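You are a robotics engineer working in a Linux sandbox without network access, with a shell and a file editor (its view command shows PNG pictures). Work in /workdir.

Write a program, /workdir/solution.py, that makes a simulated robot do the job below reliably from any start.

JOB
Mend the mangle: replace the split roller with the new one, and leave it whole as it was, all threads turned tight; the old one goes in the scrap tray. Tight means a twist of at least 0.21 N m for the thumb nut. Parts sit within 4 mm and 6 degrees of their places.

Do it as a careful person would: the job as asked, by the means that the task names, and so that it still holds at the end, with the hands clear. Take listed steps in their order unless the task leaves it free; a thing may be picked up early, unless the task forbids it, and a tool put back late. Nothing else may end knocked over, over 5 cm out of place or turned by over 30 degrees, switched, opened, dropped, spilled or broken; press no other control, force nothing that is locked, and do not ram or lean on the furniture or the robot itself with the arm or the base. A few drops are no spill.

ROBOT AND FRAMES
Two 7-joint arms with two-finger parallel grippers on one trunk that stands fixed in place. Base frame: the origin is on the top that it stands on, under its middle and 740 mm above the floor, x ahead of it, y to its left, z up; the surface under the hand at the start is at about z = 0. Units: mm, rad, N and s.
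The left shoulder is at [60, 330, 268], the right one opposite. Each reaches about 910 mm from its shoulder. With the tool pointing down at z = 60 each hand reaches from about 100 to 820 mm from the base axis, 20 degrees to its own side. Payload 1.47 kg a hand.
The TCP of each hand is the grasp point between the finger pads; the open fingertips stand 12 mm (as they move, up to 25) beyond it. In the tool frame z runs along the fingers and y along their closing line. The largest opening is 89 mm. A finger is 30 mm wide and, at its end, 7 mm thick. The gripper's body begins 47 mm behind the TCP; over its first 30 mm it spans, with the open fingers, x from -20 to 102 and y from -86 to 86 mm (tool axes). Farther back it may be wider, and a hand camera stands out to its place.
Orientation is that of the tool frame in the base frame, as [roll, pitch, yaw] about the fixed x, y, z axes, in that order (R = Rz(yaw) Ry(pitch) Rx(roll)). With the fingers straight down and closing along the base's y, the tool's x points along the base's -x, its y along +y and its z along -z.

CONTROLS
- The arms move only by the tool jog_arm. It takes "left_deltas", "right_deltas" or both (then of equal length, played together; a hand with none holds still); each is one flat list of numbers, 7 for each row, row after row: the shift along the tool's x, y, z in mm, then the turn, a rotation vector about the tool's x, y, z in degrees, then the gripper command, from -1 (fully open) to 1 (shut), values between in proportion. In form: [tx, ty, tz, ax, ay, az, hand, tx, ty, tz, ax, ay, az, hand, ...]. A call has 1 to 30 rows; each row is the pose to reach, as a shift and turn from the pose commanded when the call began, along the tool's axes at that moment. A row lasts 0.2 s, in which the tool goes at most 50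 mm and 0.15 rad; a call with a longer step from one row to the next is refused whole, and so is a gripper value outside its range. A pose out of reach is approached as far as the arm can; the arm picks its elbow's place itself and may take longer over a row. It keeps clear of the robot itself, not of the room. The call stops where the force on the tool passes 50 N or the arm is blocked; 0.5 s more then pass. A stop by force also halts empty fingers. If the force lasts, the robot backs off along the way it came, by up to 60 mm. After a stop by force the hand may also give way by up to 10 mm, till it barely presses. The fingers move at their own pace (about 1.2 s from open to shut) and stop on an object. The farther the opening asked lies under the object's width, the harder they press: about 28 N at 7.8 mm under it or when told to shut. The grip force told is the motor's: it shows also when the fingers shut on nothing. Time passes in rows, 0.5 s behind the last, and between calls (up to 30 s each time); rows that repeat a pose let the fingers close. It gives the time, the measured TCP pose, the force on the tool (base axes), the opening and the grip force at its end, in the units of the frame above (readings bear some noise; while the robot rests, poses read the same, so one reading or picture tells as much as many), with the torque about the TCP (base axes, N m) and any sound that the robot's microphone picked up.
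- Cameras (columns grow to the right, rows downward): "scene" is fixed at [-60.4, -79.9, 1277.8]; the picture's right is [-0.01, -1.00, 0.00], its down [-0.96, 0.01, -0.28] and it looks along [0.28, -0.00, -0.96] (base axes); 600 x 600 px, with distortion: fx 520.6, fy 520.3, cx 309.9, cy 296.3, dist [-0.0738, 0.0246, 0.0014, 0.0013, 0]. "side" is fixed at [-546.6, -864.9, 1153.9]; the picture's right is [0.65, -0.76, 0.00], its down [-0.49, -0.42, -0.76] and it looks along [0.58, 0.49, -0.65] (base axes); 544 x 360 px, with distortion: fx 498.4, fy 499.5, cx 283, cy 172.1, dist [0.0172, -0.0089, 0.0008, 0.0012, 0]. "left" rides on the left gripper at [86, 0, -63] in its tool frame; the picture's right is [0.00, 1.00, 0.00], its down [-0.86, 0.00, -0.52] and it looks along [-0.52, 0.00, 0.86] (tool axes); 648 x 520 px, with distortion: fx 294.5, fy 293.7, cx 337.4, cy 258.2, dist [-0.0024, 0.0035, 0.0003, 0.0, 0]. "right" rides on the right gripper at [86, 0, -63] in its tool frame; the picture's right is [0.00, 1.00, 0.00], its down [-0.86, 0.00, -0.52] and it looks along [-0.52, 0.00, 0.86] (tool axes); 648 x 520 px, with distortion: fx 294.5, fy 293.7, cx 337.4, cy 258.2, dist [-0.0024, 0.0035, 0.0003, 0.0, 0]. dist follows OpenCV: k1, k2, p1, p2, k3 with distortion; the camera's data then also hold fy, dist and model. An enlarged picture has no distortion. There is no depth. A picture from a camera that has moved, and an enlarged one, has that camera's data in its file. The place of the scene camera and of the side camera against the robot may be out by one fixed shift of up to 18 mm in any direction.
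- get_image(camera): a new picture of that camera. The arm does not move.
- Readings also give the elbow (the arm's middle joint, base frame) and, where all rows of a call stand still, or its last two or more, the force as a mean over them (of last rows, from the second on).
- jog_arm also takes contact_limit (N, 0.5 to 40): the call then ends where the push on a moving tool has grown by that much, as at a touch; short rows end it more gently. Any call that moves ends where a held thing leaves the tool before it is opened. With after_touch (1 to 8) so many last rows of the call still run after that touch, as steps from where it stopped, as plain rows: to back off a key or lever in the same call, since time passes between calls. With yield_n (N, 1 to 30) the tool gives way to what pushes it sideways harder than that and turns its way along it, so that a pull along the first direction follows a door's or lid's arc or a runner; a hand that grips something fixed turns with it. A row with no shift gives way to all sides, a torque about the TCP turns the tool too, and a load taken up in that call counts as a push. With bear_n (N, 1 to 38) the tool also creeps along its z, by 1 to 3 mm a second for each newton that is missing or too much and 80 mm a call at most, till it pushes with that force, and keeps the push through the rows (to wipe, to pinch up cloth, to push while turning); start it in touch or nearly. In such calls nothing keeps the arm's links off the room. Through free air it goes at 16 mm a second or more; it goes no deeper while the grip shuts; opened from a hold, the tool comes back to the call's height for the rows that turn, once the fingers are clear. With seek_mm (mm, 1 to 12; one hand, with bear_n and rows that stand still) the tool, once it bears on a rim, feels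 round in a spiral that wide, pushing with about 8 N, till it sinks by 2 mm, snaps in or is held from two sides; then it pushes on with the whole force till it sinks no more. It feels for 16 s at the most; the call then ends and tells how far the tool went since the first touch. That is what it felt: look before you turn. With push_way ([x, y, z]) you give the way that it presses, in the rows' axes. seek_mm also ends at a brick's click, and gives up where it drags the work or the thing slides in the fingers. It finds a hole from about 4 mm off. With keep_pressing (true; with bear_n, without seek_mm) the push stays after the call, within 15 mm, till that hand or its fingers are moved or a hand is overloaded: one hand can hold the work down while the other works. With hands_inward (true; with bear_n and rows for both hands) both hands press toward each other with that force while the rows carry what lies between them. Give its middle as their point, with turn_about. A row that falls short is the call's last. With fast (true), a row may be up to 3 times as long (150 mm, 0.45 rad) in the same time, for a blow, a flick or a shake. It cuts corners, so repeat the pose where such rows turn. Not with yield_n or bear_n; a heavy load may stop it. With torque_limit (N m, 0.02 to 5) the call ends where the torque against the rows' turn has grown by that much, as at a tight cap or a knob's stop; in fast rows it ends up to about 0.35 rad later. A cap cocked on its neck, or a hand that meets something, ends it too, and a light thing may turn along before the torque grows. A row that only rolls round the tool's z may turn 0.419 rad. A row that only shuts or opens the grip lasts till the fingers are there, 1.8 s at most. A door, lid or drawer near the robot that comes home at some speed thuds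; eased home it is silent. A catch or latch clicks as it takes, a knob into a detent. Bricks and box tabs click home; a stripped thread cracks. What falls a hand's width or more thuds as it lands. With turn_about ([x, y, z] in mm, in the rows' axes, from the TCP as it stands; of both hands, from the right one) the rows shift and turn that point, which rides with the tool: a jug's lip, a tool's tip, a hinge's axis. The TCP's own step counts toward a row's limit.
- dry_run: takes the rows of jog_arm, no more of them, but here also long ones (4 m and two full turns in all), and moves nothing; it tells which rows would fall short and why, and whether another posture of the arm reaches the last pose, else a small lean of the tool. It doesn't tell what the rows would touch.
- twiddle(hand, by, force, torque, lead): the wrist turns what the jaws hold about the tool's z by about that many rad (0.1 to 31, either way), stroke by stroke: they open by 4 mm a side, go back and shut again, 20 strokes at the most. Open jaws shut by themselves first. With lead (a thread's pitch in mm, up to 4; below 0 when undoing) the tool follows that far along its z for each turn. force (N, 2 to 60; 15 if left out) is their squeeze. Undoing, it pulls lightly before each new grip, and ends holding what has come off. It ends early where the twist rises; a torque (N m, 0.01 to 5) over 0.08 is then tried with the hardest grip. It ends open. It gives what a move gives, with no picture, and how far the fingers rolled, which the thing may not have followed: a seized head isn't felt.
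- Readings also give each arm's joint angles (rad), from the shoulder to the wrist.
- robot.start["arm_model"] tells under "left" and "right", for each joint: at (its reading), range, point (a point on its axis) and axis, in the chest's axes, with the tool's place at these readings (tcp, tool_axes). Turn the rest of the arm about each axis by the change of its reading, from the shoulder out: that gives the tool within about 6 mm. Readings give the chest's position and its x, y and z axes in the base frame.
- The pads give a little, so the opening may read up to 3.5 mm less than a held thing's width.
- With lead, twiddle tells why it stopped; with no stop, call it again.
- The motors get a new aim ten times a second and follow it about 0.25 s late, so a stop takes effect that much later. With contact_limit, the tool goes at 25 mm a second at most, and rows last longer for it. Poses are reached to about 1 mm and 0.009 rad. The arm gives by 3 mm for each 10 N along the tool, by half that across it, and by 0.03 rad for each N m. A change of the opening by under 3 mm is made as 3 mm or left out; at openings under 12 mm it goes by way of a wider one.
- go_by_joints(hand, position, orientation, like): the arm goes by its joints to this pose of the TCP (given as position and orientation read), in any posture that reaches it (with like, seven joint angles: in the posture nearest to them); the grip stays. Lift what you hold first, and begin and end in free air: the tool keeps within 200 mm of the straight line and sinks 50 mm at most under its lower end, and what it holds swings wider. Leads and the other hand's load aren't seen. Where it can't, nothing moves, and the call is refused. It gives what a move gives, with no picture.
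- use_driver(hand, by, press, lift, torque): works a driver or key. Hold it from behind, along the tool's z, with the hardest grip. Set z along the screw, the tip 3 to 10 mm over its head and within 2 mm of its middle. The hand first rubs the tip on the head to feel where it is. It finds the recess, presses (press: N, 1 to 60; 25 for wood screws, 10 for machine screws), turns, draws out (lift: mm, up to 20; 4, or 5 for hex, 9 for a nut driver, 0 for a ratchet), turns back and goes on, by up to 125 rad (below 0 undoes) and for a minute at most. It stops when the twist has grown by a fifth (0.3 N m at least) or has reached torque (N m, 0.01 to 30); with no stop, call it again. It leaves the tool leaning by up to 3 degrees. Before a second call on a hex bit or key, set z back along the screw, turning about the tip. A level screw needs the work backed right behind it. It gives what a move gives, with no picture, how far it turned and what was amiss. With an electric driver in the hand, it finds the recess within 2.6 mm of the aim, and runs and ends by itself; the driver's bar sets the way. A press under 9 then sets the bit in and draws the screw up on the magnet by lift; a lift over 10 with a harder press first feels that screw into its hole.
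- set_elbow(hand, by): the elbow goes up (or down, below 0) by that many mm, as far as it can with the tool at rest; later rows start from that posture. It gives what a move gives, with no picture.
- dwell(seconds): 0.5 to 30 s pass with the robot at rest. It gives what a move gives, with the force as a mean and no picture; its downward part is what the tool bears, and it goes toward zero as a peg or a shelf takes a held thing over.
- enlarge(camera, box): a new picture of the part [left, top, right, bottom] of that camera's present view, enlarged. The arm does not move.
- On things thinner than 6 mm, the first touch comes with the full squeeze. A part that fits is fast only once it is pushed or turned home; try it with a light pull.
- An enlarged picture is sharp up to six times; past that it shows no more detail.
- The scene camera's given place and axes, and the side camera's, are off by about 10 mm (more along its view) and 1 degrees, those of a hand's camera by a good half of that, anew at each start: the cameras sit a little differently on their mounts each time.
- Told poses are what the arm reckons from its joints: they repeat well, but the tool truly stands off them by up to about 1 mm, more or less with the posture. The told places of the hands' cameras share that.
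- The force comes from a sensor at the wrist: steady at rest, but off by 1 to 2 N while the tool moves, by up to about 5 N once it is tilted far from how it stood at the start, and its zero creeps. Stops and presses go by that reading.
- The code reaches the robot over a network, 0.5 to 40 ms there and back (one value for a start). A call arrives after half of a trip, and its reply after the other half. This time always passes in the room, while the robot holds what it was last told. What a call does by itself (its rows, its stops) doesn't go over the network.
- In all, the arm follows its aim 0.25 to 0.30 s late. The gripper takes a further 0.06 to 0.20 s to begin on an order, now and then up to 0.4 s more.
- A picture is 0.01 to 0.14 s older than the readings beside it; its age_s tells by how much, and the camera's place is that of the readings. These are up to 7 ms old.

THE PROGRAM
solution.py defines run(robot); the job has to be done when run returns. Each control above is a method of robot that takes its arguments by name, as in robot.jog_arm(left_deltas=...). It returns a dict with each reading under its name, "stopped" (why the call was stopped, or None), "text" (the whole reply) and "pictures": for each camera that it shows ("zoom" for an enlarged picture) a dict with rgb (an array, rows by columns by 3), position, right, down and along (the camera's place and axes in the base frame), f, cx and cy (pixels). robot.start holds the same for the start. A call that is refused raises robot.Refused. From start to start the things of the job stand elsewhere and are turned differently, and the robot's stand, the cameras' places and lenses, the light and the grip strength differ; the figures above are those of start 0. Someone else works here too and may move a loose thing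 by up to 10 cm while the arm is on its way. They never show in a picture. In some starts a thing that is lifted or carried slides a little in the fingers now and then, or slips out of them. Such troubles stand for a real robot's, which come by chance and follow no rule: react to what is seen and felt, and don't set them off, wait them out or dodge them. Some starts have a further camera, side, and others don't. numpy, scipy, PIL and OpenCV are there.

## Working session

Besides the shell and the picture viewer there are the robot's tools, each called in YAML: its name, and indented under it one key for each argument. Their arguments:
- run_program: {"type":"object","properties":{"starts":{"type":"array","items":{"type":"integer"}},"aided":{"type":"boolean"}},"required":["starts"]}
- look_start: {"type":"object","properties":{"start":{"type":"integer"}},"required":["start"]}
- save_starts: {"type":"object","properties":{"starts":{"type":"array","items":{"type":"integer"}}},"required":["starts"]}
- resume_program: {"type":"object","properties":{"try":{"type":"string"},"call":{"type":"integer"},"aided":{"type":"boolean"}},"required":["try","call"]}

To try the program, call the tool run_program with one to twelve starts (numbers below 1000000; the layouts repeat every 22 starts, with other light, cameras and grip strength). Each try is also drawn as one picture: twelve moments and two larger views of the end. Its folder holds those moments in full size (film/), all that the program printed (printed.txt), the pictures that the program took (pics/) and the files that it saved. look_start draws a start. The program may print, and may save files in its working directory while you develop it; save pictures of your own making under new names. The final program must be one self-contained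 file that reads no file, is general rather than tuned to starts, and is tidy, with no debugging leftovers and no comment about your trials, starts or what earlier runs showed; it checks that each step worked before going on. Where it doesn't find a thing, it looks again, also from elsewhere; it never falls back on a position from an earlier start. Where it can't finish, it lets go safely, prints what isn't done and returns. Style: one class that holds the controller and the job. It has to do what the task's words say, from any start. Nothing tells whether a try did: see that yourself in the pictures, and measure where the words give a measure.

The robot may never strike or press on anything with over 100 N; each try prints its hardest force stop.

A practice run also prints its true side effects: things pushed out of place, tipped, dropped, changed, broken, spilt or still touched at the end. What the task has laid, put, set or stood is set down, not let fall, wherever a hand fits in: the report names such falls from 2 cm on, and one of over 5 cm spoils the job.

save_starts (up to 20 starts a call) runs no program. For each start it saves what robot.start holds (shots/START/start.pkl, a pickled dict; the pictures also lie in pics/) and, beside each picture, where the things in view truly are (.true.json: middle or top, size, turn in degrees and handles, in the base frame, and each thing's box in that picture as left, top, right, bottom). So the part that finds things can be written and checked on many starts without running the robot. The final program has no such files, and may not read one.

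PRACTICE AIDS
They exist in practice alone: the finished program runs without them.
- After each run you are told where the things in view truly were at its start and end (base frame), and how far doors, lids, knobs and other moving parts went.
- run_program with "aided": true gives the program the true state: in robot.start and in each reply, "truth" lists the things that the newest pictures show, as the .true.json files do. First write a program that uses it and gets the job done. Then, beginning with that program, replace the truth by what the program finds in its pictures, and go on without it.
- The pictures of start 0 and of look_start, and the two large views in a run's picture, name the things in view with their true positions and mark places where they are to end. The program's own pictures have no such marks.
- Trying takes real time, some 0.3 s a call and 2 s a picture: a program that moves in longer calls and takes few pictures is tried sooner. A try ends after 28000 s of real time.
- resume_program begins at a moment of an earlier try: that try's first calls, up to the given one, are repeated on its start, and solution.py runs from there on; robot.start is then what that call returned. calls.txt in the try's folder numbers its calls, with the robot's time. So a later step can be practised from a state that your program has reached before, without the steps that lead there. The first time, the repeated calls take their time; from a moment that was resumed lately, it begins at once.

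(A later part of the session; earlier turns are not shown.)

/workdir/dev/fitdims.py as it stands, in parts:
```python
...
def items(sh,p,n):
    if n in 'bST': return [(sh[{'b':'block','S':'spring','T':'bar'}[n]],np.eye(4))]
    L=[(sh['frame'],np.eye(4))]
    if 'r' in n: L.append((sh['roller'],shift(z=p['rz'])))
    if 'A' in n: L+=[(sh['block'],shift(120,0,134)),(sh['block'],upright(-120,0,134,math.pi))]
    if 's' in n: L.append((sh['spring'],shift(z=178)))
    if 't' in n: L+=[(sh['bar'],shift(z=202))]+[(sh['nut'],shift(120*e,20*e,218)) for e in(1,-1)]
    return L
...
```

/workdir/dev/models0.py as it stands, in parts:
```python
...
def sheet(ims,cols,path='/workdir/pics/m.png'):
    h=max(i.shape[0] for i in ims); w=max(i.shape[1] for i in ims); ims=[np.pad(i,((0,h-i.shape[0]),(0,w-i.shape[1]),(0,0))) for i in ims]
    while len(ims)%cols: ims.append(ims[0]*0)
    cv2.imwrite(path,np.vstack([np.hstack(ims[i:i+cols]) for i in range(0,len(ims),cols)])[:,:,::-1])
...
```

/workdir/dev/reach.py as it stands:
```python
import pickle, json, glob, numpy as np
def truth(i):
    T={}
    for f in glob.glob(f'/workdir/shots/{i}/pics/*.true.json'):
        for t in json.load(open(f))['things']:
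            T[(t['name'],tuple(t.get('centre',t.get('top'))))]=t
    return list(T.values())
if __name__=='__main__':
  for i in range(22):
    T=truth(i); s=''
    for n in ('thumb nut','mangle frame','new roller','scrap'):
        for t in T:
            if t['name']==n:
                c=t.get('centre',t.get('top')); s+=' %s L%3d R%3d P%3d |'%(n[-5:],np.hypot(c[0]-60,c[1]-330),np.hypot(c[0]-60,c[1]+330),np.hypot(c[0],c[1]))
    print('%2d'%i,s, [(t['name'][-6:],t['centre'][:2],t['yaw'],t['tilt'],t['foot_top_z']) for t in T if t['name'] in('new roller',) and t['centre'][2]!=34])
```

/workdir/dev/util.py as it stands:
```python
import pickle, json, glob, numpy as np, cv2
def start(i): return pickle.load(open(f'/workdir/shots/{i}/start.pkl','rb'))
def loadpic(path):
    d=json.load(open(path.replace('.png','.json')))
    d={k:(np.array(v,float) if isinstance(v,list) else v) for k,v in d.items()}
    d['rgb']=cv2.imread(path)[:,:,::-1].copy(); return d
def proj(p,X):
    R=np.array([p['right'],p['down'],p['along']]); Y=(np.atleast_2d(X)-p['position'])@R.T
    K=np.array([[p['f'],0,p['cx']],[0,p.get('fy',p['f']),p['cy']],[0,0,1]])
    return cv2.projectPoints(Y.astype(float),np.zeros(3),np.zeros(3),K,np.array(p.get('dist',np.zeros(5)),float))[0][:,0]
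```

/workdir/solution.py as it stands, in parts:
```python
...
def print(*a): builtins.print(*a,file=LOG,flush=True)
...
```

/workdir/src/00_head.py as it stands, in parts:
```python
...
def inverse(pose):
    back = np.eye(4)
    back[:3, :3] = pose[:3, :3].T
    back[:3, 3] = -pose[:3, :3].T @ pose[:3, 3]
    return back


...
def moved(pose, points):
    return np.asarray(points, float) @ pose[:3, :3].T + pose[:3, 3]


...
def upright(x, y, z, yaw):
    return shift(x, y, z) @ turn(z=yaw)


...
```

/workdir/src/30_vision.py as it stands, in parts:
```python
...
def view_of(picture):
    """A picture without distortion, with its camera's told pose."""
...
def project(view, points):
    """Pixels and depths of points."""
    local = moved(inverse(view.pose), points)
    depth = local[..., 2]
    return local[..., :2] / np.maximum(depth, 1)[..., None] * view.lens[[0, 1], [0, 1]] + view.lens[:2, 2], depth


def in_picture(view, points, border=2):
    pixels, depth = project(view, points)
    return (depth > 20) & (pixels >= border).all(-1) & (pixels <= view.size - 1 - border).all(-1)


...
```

View /workdir/pics/m.png

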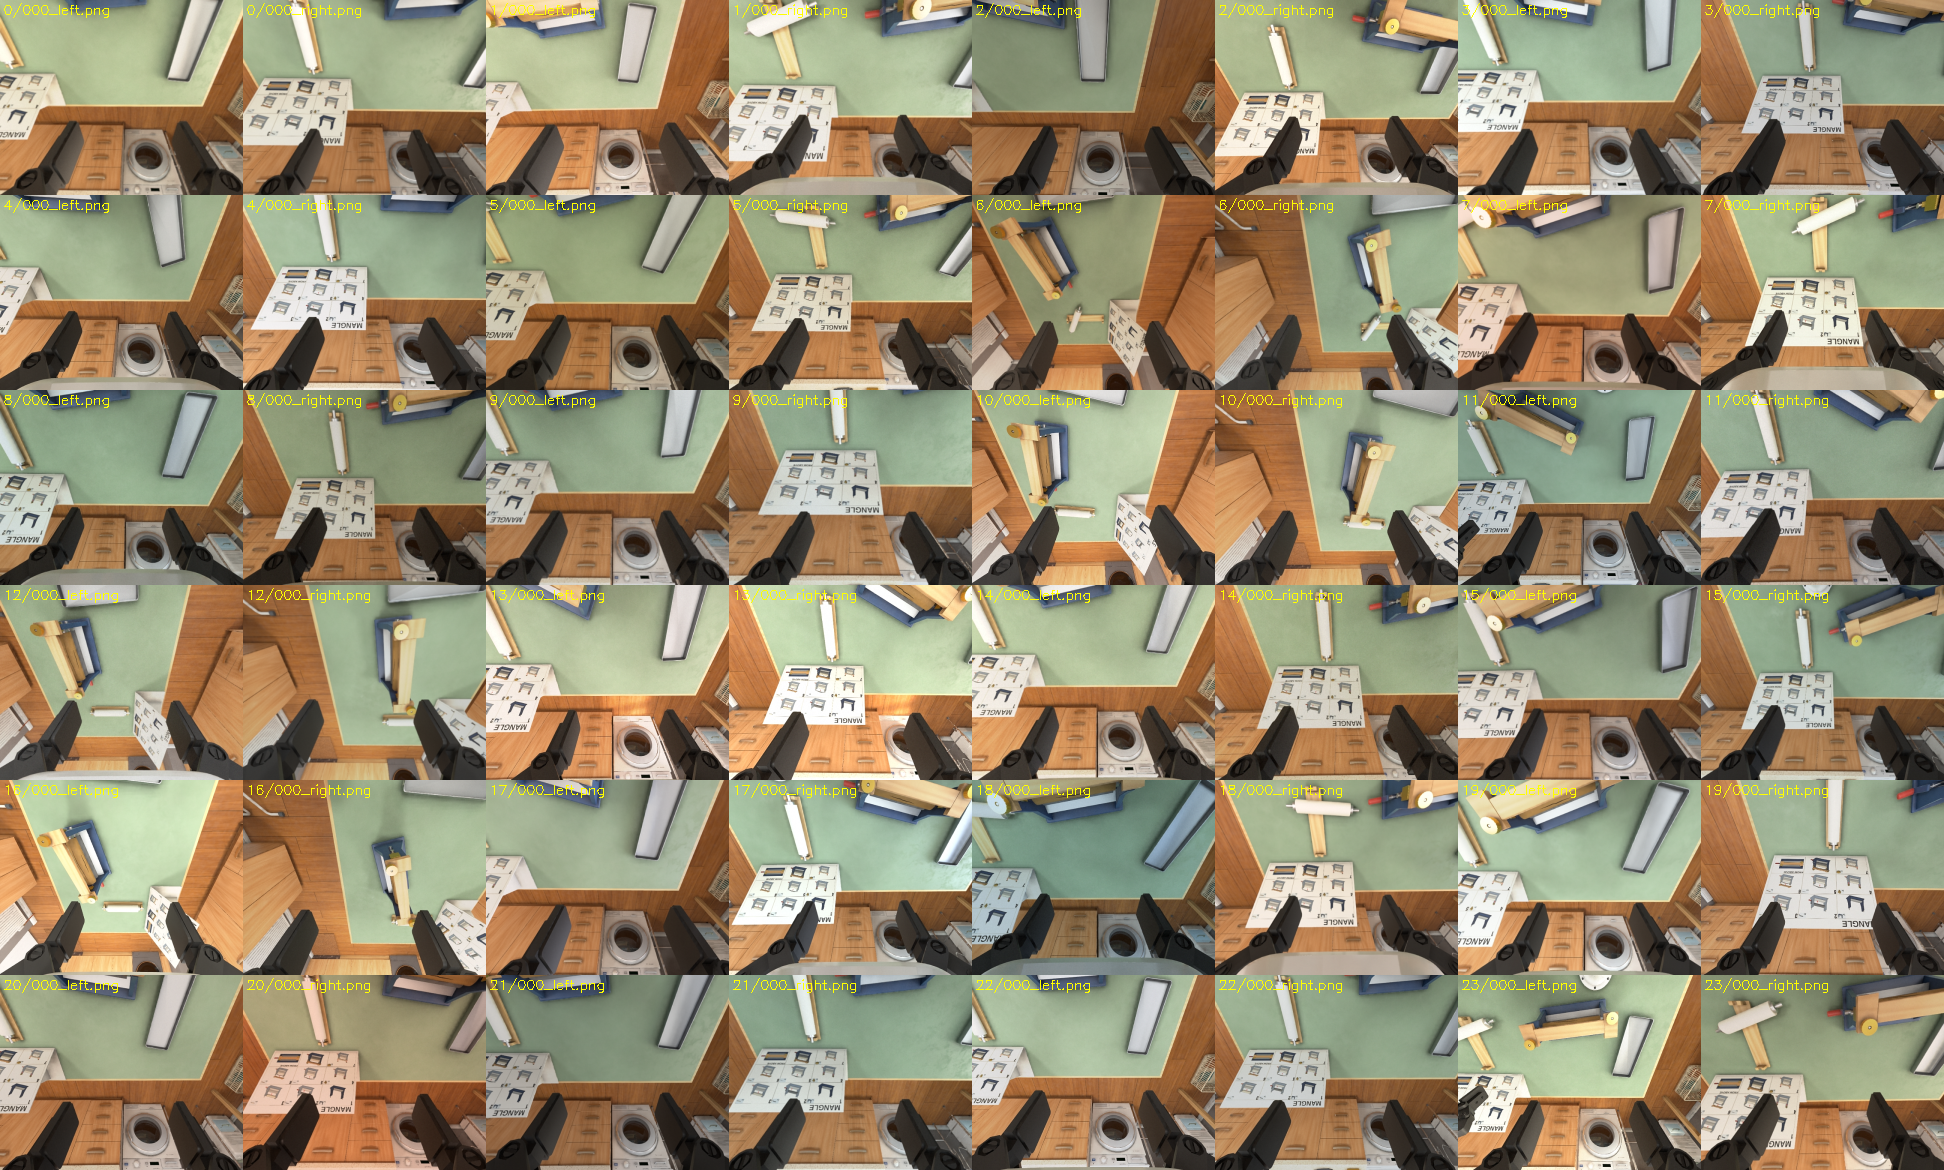

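```bash
cd /workdir; cat > dev/t4.py <<'E'
exec(open('/workdir/dev/models0.py').read())
from reach import truth
def classes(rgb):
    logs=np.log(cv2.GaussianBlur(rgb.astype(np.float32),(0,0),1.0)+6)
    tints=np.dstack([logs[...,0]-logs[...,1],logs[...,2]-logs[...,1],logs[...,1]])
    some=tints[::4,::4].reshape(-1,3); some=some[some[:,2]>np.percentile(some[:,2],20)]
    green=-some[:,0]-0.45*some[:,1]
    table=np.median(some[green>np.percentile(green,85)],axis=0)
    for _ in range(3): table=np.median(some[np.abs(some-table)[:,:2].max(1)<0.05],axis=0)
    t=tints-table
    return t[...,0],t[...,1],t[...,2],table
S={}
for i in range(24):
    s=start(i); T=truth(i)
    for h in HANDS:
        v=view_of(s['pictures'][h]); r,b,l,t=classes(v.rgb)
        S.setdefault('table0',[]).append(t)
        for th in T:
            c=th.get('centre',th.get('top')); P=upright(*c,th['yaw']*DEG)
            L={'new roller':[('white',(x,0,0)) for x in(-50,0,50)],'scrap':[('tray',(0,y,10)) for y in(-100,0,100)],'top bar':[('wood',(x,0,0)) for x in(-50,0,50)],'mangle frame':[('blue',(x,y,-107)) for x in(-80,0,80) for y in (-60,60)]+[('blue',(x,y,-60)) for x in(-120,120) for y in (-35,35)],'thumb nut':[('brass',(0,0,0))]}.get(th['name'],[])
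            for n,p in L:
                X=moved(P,np.array([p]))
                if n=='blue' and (moved(inverse(P),v.pose[:3,3])[1]*p[1]<0): continue
                if in_picture(v,X,5)[0]:
                    x,y=project(v,X)[0][0].astype(int); S.setdefault(n,[]).append((r[y,x],b[y,x],l[y,x]))
        for x in range(300,500,40):
            for y in (-100,0,100,200):
                X=np.array([[x+80,y,0.]])
                if i%22 not in(6,10,12,16) and in_picture(v,X,5)[0]:
                    a,c=project(v,X)[0][0].astype(int); S.setdefault('table',[]).append((r[c,a],b[c,a],l[c,a]))
im=np.full((900,900,3),255,np.uint8)
for k,(n,v) in enumerate(S.items()):
    print(n,len(v)); print(np.percentile(v,[2,10,50,90,98],axis=0).T)
    col=dict(table=(0,160,0),blue=(0,0,255),tray=(90,90,90),white=(255,0,255),wood=(200,100,0),brass=(200,200,0)).get(n)
    if col:
        for r,b,l in v: cv2.circle(im,(int(450+r*700),int(450-b*600)),2,col,-1)
for t in np.arange(-.6,.7,.1): cv2.line(im,(int(450+t*700),445),(int(450+t*700),455),(0,0,0)); cv2.line(im,(445,int(450-t*600)),(455,int(450-t*600)),(0,0,0))
sheet([im],1)
E
python3 dev/t4.py
```

```text
table0 48
[[-0.18 -0.15 -0.1  -0.06  0.01]
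 [-0.27 -0.24 -0.19 -0.16 -0.13]
 [ 4.99  5.06  5.17  5.3   5.39]]
blue 204
[[-0.19 -0.13 -0.04  0.02  0.06]
 [ 0.13  0.31  0.4   0.44  0.49]
 [-1.4  -1.01 -0.61 -0.44 -0.32]]
tray 72
[[ 0.07  0.08  0.09  0.11  0.11]
 [ 0.16  0.17  0.19  0.23  0.24]
 [-0.08 -0.02  0.09  0.17  0.2 ]]
table 766
[[-0.01 -0.01  0.    0.01  0.03]
 [-0.01 -0.01  0.    0.01  0.04]
 [-0.13 -0.02  0.02  0.06  0.1 ]]
white 110
[[ 0.07  0.09  0.11  0.14  0.19]
 [-0.08  0.13  0.16  0.19  0.2 ]
 [ 0.12  0.17  0.28  0.33  0.37]]
wood 50
[[ 0.12  0.15  0.19  0.33  0.35]
 [-0.16 -0.15 -0.1   0.01  0.02]
 [-0.07 -0.    0.11  0.17  0.24]]
brass 36
[[ 0.08  0.12  0.19  0.34  0.42]
 [-0.82 -0.56 -0.2   0.11  0.18]
 [-0.49 -0.4   0.11  0.3   0.4 ]]
```

View /workdir/pics/m.png

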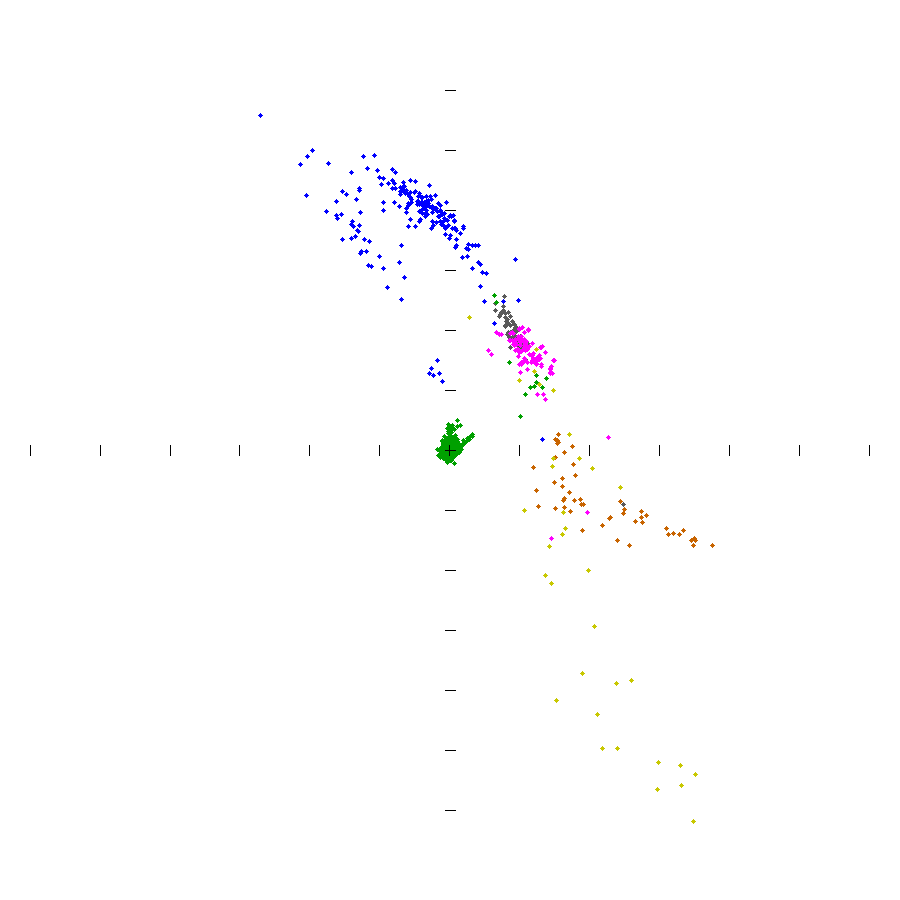

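```bash
cd /workdir; python3 - <<'E'
import pickle,sys; print(pickle.load(open('dev/dims.pkl','rb'))[0])
sys.path.insert(0,'dev')
from reach import truth
S={}
for i in range(24):
    for t in truth(i): S.setdefault(t['name'],set()).add(tuple(t['size']))
print(S)
E
sed -n 1,200p runs/010_start12/solution.py | tail -60; tail -c 2500 runs/010_start12/printed.txt
```

```text
{'bz': 12.0, 'pi': 112.05000000000001, 'po': 127.85, 'fw': 59.666666666666664, 'nw': 33.53333333333333, 'nz': 110.0, 'sl': 7.0, 'cv': 1.8333333333333335, 'cu': 0.36666666666666675, 'cz': 3.0, 'co': 3.6666666666666665, 'rl': 99.66666666666667, 'cr': 15.75, 'cl': 109.5, 'ar': 6.15, 'rz': 128.6, 'ei': 101.15, 'bw': 18.0, 'hr': 3.5416666666666665, 'nh': 223.0, 'nc': 8.25, 'nb': 2.7, 'ww': 5.8, 'wl': 9.075000000000001, 'fi': 14.375, 'fo': 14.674999999999999, 'fz': 154.0666666666667, 'wz': 177.79166666666666, 'iz': 177.91666666666666, 'iw': 14.9, 'tw': 42.0, 'tz': 39.0, 'tt': 56, 'sw': 5.9, 'sh': 14, 'cx': 11.0, 'cb': 185.4, 's2': 85, 's3': 45, 'lt': 2.5, 'be': 2.5, 'me': 1.75, 'ke': 0.5, 'sr': 2.9250000000000003, 'nr': 14.833333333333334, 'ow': 14.9, 'ct': 200.46666666666667, 'arch': 12.5, 'sx': 104.25}
{'mangle frame': {(280.0, 140.0, 234.0)}, 'crank roller': {(334.0, 44.0, 85.0)}, 'new roller': {(272.0, 44.0, 44.0)}, 'bearing block': {(29.0, 30.0, 52.0)}, 'leaf spring': {(256.0, 15.0, 22.0)}, 'top bar': {(278.0, 66.0, 16.0)}, 'thumb nut': {(30.0, 30.0, 17.0)}, 'split roller': {(272.0, 44.0, 44.0)}, 'scrap': {(104.0, 304.0)}, 'scrap tray': {(110.0, 310.0, 30.0)}, 'mangle leaflet': {(420.0, 193.0, 265.0)}, 'roller rest': {(60.0, 260.0, 37.0)}}
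LOG=open('log.txt','w')
def print(*a): builtins.print(*a,file=LOG,flush=True)
def run(robot):
    b=B(robot); T=robot.start['truth']
    f=[t for t in T if t['name']=='mangle frame'][0]
    c=np.array(f['centre'])*[1,1,0]; A=f['yaw']; a=math.radians(A); u=np.array([math.cos(a),math.sin(a),0]); v=np.array([-u[1],u[0],0]); z=np.array([0,0,1.])
    if A==15: kin(robot,b)
    elif A==6: spin(robot,b,c-120*u-20*v)
def kin(robot,b):
    D=[]; h='left'
    def joints(p,R,like=None):
        t=b.last['t']
        try:
            r=robot.go_by_joints(hand=h,position=list(map(float,p)),orientation=list(map(float,Rot.from_matrix(R).as_euler('xyz'))),**({'like':like} if like else {}))
        except robot.Refused as e: print('refused',e); return
        print('joints',r['t']-t,r['text'].replace('\n',' | ')); b.last=r; b.cmd[h]=b.meas(h)
    def mv(p,y,**k):
        q0=b.last[h+'_joint angles']; c0=b.cmd[h]; t=b.last['t']
        r=b.move(h,p,down(y),**k); D.append(dict(h=h,q0=q0,c0=c0,c1=(np.array(p,float),down(y)),q1=r[h+'_joint angles'],m=b.meas(h),text=r['text'],dt=r['t']-t))
        pickle.dump((robot.start['arm_model'],D),open('kin.pkl','wb'))
    b.move('right',[300,-450,450])
    mv([400,200,350],180); mv([400,200,350],180,hold=10); mv([500,250,100],240); mv([400,200,350],180); mv([400,200,350],300); mv([400,200,350],400); mv([300,330,250],360)
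    mv([120,330,250],360); mv([300,330,250],360); mv([300,330,250],270); mv([120,330,250],270); mv([300,330,250],270); mv([300,330,250],180); mv([120,330,250],180);mv([350,330,350],180)
    joints([250,100,350],down(270),[1.0,-0.5,0,1.0,0,1.5,0])
    mv([200,20,250],270); mv([30,0,250],270); mv([200,20,250],270); mv([200,20,250],180); mv([30,0,250],180); mv([200,20,250],180); mv([200,60,350],180)
    joints([300,330,350],down(0),[0,-0.5,0,1.0,0,1.5,0])
    mv([300,330,140],0); mv([120,330,140],0); mv([300,330,140],0); mv([300,330,140],-90); mv([120,330,140],-90); mv([350,300,350],-90)
    for by in (-60,-60,200):
        t=b.last['t']; r=robot.set_elbow(hand=h,by=by); b.last=r; print('elbow',r['t']-t,r['left_joint angles'],r['left_elbow'],r['stopped'])
def spin(robot,b,n):
    h='right'; z=np.array([0,0,1.])
    b.move('left',[300,400,450])
    b.move(h,n+z*300,down(170),g=G(44)); b.move(h,n+z*246)
    print(b.last['text'])
    def call(rows,**k):
        t=b.last['t']; r=robot.jog_arm(right_deltas=[float(x) for r in rows for x in r],**k); b.last=r
        print('%.1f'%(r['t']-t),r[h+'_joint angles'],brief(r,h)); return r
    N=12; S=23.9; o=G(40)
    call([[0,0,0,0,0,S*i,o] for i in range(1,N+1)])
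    for k in range(9):
        rows=[[0,0,0,0,0,0,1]]+[[0,0,-0.066*i,0,0,-S*i,1] for i in range(1,N+1)]
        if k in (0,7,8):
            call(rows+[rows[-1]]*2)
            if k:
                r=call([[0,0,-i,0,0,0,1] for i in range(1,5)],contact_limit=4)
                print(tr(robot.get_image(camera=h),['thumb nut','mangle frame']))
                if not r['stopped']: break
            call([[0,0,0,0,0,0,o]]+[[0,0,0,0,0,S*i,o] for i in range(1,N+1)])
        else:
            call(rows+[rows[-1][:6]+[o]]+[[0,0,-0.066*N,0,0,-S*(N-i),o] for i in range(1,N+1)])
    call([[0,0,-30,0,0,0,1]]); call([[0,0,12,0,0,0,1]])
    call([[0,0,i,0,0,0,1] for i in range(1,30)],contact_limit=3)
    print(tr(robot.get_image(camera=h),['thumb nut','mangle frame']))
    for k in range(11):
        r=call([[0,0,0,0,0,0,1]]+[[0,0,0.066*i,0,0,S*i,1] for i in range(1,N+1)],torque_limit=0.1)
        if k in (0,3,6) or r['stopped']: print(tr(robot.get_image(camera=h),['thumb nut','mangle frame']))
        if r['stopped']: break
        call([[0,0,0,0,0,0,o]]+[[0,0,0,0,0,-S*i,o] for i in range(1,N+1)])
    r=robot.twiddle(hand=h,by=3,force=30,torque=0.3,lead=1); print(r['t']-b.last['t'],r['text'])
    print(tr(robot.get_image(camera=h),['thumb nut','mangle frame']))
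```

```bash
cd /workdir; cut -c1-700 runs/010_start12/log.txt | tail -52; grep -h -o "[a-z ]*would fall short[^|]\{0,260\}" runs/009*/log.txt | sort | uniq | awk 'NR%25==1' | head; grep -h "out of reach\|meet" runs/010_start16/log.txt | head -3 | cut -c1-700
```

```text
1.4 [1.127, -0.469, -0.323, 2.386, -0.155, 1.206, -2.079] t: 60.4 | right_position: [312.4, -93.9, 255.1] | right_force: [2.3, -1.6, -1.4] | right_ft_torque: [-0.12, 0.01, 0.0] | right_width: 30.0 | right_finger_force: 27.8
[('mangle frame', [429.0, -61.0, 117.0], 6.0, 0, [0.0, 234.0]), ('thumb nut', [311.0, -94.0, 236.0], 112.0, 0, [228.0, 245.0]), ('thumb nut', [546.0, -28.0, 227.0], 6.0, 0, [218.0, 235.0])]
0.7 [1.127, -0.483, -0.305, 2.309, -0.143, 1.295, -2.075] t: 61.1 | right_position: [310.7, -93.0, 286.2] | right_force: [0.4, 0.5, -0.3] | right_ft_torque: [-0.05, 0.07, -0.01] | right_width: 30.0 | right_finger_force: 28.1
0.7 [1.124, -0.476, -0.311, 2.34, -0.147, 1.258, -2.077] t: 61.8 | right_position: [311.7, -93.3, 273.5] | right_force: [0.6, 0.2, -0.6] | right_ft_torque: [-0.02, 0.1, 0.0] | right_width: 30.0 | right_finger_force: 28.1
3.4 [1.121, -0.473, -0.312, 2.37, -0.148, 1.223, -2.077] t: 65.2 | right_position: [312.1, -93.2, 261.7] | right_force: [0.5, -0.2, 0.7] | right_ft_torque: [0.02, 0.08, 0.0] | right_width: 30.0 | right_finger_force: 28.0 | stopped in row 15 (right hand): the force on the tool changed by as much as was asked; the commanded pose now lies on the row's line, as far along as the tool got
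[('mangle frame', [429.0, -61.0, 117.0], 6.0, 0, [0.0, 234.0]), ('thumb nut', [311.0, -93.0, 243.0], 112.0, 0, [234.0, 251.0]), ('thumb nut', [546.0, -28.0, 227.0], 6.0, 0, [218.0, 235.0])]
3.2 [0.183, -0.506, 0.48, 2.365, 0.239, 1.244, 2.569] t: 68.4 | right_position: [311.8, -93.3, 261.1] | right_force: [0.8, 0.9, 0.2] | right_ft_torque: [-0.13, 0.08, -0.01] | right_width: 30.0 | right_finger_force: 28.2
[('mangle frame', [429.0, -61.0, 117.0], 6.0, 0, [0.0, 234.0]), ('thumb nut', [311.0, -94.0, 242.0], -175.0, 0, [233.0, 251.0]), ('thumb nut', [546.0, -28.0, 227.0], 6.0, 0, [218.0, 235.0])]
3.5 [1.094, -0.469, -0.29, 2.372, -0.134, 1.22, -2.093] t: 71.9 | right_position: [311.3, -93.0, 261.6] | right_force: [0.0, 0.0, 0.6] | right_ft_torque: [0.0, 0.0, -0.01] | right_width: 39.9 | right_finger_force: 0.1
4.6 [0.176, -0.508, 0.487, 2.367, 0.239, 1.246, 2.571] t: 76.5 | right_position: [311.6, -94.6, 259.8] | right_force: [-1.5, -6.1, 0.8] | right_ft_torque: [-0.05, 0.12, -0.01] | right_width: 28.9 | right_finger_force: 28.0
3.9 [1.091, -0.466, -0.286, 2.374, -0.136, 1.218, -2.089] t: 80.4 | right_position: [311.8, -93.1, 260.5] | right_force: [0.1, 0.3, 1.0] | right_ft_torque: [-0.05, 0.0, 0.0] | right_width: 40.3 | right_finger_force: 0.1
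3.7 [0.162, -0.513, 0.497, 2.368, 0.248, 1.244, 2.566] t: 84.1 | right_position: [312.2, -94.3, 259.6] | right_force: [0.9, -3.2, 1.5] | right_ft_torque: [-0.08, 0.03, 0.02] | right_width: 30.0 | right_finger_force: 27.6
3.6 [1.108, -0.468, -0.304, 2.375, -0.14, 1.218, -2.091] t: 87.7 | right_position: [311.6, -93.5, 259.3] | right_force: [0.5, -0.4, 0.5] | right_ft_torque: [0.05, 0.08, 0.0] | right_width: 39.9 | right_finger_force: 0.1
4.1 [0.169, -0.508, 0.492, 2.37, 0.243, 1.243, 2.567] t: 91.8 | right_position: [311.8, -94.4, 258.6] | right_force: [1.2, -5.2, 1.9] | right_ft_torque: [-0.09, 0.0, 0.02] | right_width: 29.3 | right_finger_force: 27.3
[('mangle frame', [429.0, -61.0, 117.0], 6.0, 0, [0.0, 234.0]), ('thumb nut', [312.0, -94.0, 230.0], 46.0, 0, [222.0, 239.0]), ('thumb nut', [546.0, -28.0, 227.0], 6.0, 0, [218.0, 235.0])]
3.9 [1.079, -0.464, -0.278, 2.379, -0.129, 1.211, -2.1] t: 95.7 | right_position: [311.5, -92.8, 258.8] | right_force: [0.1, -0.1, 0.0] | right_ft_torque: [0.03, 0.01, -0.01] | right_width: 39.5 | right_finger_force: 0.0
5.0 [0.148, -0.513, 0.51, 2.372, 0.255, 1.241, 2.559] t: 100.7 | right_position: [311.9, -94.3, 257.3] | right_force: [0.2, -2.7, 1.6] | right_ft_torque: [-0.07, 0.0, 0.01] | right_width: 30.0 | right_finger_force: 28.1
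3.5 [1.086, -0.464, -0.284, 2.379, -0.133, 1.213, -2.093] t: 104.2 | right_position: [311.5, -93.6, 257.8] | right_force: [0.0, 0.6, 0.7] | right_ft_torque: [-0.09, 0.0, -0.01] | right_width: 39.9 | right_finger_force: 0.1
4.9 [0.159, -0.51, 0.503, 2.372, 0.25, 1.241, 2.562] t: 109.1 | right_position: [311.9, -94.5, 257.1] | right_force: [1.0, -3.3, 1.7] | right_ft_torque: [-0.07, 0.04, 0.02] | right_width: 29.6 | right_finger_force: 27.8
3.5 [1.103, -0.463, -0.298, 2.379, -0.14, 1.211, -2.091] t: 112.6 | right_position: [311.9, -92.8, 257.1] | right_force: [0.1, 0.3, 0.8] | right_ft_torque: [-0.05, 0.01, -0.01] | right_width: 39.5 | right_finger_force: 0.1
3.9 [0.168, -0.51, 0.496, 2.377, 0.246, 1.234, 2.567] t: 116.5 | right_position: [312.0, -94.5, 256.3] | right_force: [0.5, -3.4, 2.2] | right_ft_torque: [0.0, 0.02, 0.02] | right_width: 29.6 | right_finger_force: 27.9
[('mangle frame', [429.0, -61.0, 117.0], 6.0, 0, [0.0, 234.0]), ('thumb nut', [312.0, -94.0, 228.0], -94.0, 0, [219.0, 236.0]), ('thumb nut', [546.0, -28.0, 227.0], 6.0, 0, [218.0, 235.0])]
3.6 [1.11, -0.464, -0.305, 2.381, -0.141, 1.208, -2.089] t: 120.1 | right_position: [312.1, -92.9, 256.5] | right_force: [0.0, 0.2, 1.0] | right_ft_torque: [-0.03, 0.0, -0.01] | right_width: 39.5 | right_finger_force: 0.1
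3.9 [0.173, -0.51, 0.492, 2.381, 0.246, 1.229, 2.569] t: 124.0 | right_position: [311.7, -94.4, 255.7] | right_force: [0.5, -3.0, 1.7] | right_ft_torque: [-0.05, 0.04, 0.03] | right_width: 29.6 | right_finger_force: 28.0
3.5 [1.107, -0.464, -0.305, 2.384, -0.141, 1.206, -2.086] t: 127.5 | right_position: [312.2, -93.6, 255.5] | right_force: [0.1, 0.5, 0.5] | right_ft_torque: [-0.08, 0.02, -0.01] | right_width: 39.9 | right_finger_force: 0.1
3.4 [0.572, -0.449, 0.157, 2.388, 0.073, 1.199, 0.611] t: 130.9 | right_position: [311.4, -94.0, 254.8] | right_force: [-1.7, -1.4, 1.3] | right_ft_torque: [-0.03, 0.07, -0.18] | right_width: 28.9 | right_finger_force: 27.6 | stopped in row 10 (right hand): the torque grew by the amount asked; the commanded pose is now the measured one
[('mangle frame', [429.0, -61.0, 117.0], 6.0, 0, [0.0, 234.0]), ('thumb nut', [312.0, -94.0, 227.0], 169.0, 0, [218.0, 235.0]), ('thumb nut', [546.0, -28.0, 227.0], 6.0, 0, [218.0, 235.0])]
12.5 t: 143.4
left_position: [299.7, 399.8, 450.1]
left_orientation: [3.141, 0.0, -3.141]
left_force: [-0.3, -0.1, -0.4]
left_mean force: [0.02, -0.14, -0.27]
left_ft_torque: [0.02, -0.05, 0.0]
left_width: 88.9
left_finger_force: 0.1
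left_joint angles: [1.105, -0.979, -0.532, 1.904, -0.506, 2.087, -2.62]
left_elbow: [-14.1, 537.1, 469.0]
right_position: [311.9, -94.0, 254.6]
right_orientation: [3.141, 0.0, -0.129]
right_force: [0.2, 0.3, 0.9]
right_mean force: [0.43, 0.21, 0.79]
right_ft_torque: [-0.05, 0.03, 0.0]
right_width: 44.5
right_finger_force: 0.1
right_joint angles: [0.529, -0.45, 0.194, 2.388, 0.091, 1.199, 0.799]
right_elbow: [-15.0, -362.1, 553.9]
chest position: [-0.0, -0.1, 267.9]
chest axes: [[1.0, 0.0, 0.0], [0.0, 1.0, 0.0], [0.0, 0.0, 1.0]]
fingers rolled: 0.017
strokes: 2
stopped: the twist at the wrist rose to the torque asked for
[('mangle frame', [429.0, -61.0, 117.0], 6.0, 0, [0.0, 234.0]), ('thumb nut', [312.0, -94.0, 227.0], 157.0, 0, [218.0, 235.0]), ('thumb nut', [546.0, -28.0, 227.0], 6.0, 0, [218.0, 235.0])]
move left [120. 330. 250.] -> t: 22.4 | left_position: [142.4, 330.0, 250.0] | left_force: [0.2, 0.1, 0.0] | left_ft_torque: [-0.01, 0.02, 0.0] | left_width: 88.9 | left_finger_force: 0.1 | left hand out of reach, approached as far as the arm can: row 5 (row 5: the arm would meet the robot's body; short by 22.0 mm and 0.0 rad)
move left [120. 330. 250.] -> t: 28.1 | left_position: [205.8, 330.1, 250.0] | left_force: [0.2, 0.5, 0.1] | left_ft_torque: [-0.06, 0.03, 0.0] | left_width: 88.9 | left_finger_force: 0.0 | left hand out of reach, approached as far as the arm can: row 3 (row 3: the arm would meet the robot's body; short by 14.0 mm and 0.0 rad)
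move left [120. 330. 250.] -> t: 33.6 | left_position: [208.6, 330.2, 249.8] | left_force: [0.3, 0.4, -0.1] | left_ft_torque: [-0.05, 0.04, 0.0] | left_width: 88.9 | left_finger_force: 0.0 | left hand out of reach, approached as far as the arm can: row 3 (row 3: the arm would meet the robot's body; short by 17.0 mm and 0.0 rad)grep: runs/009*/log.txt: No such file or directory
```

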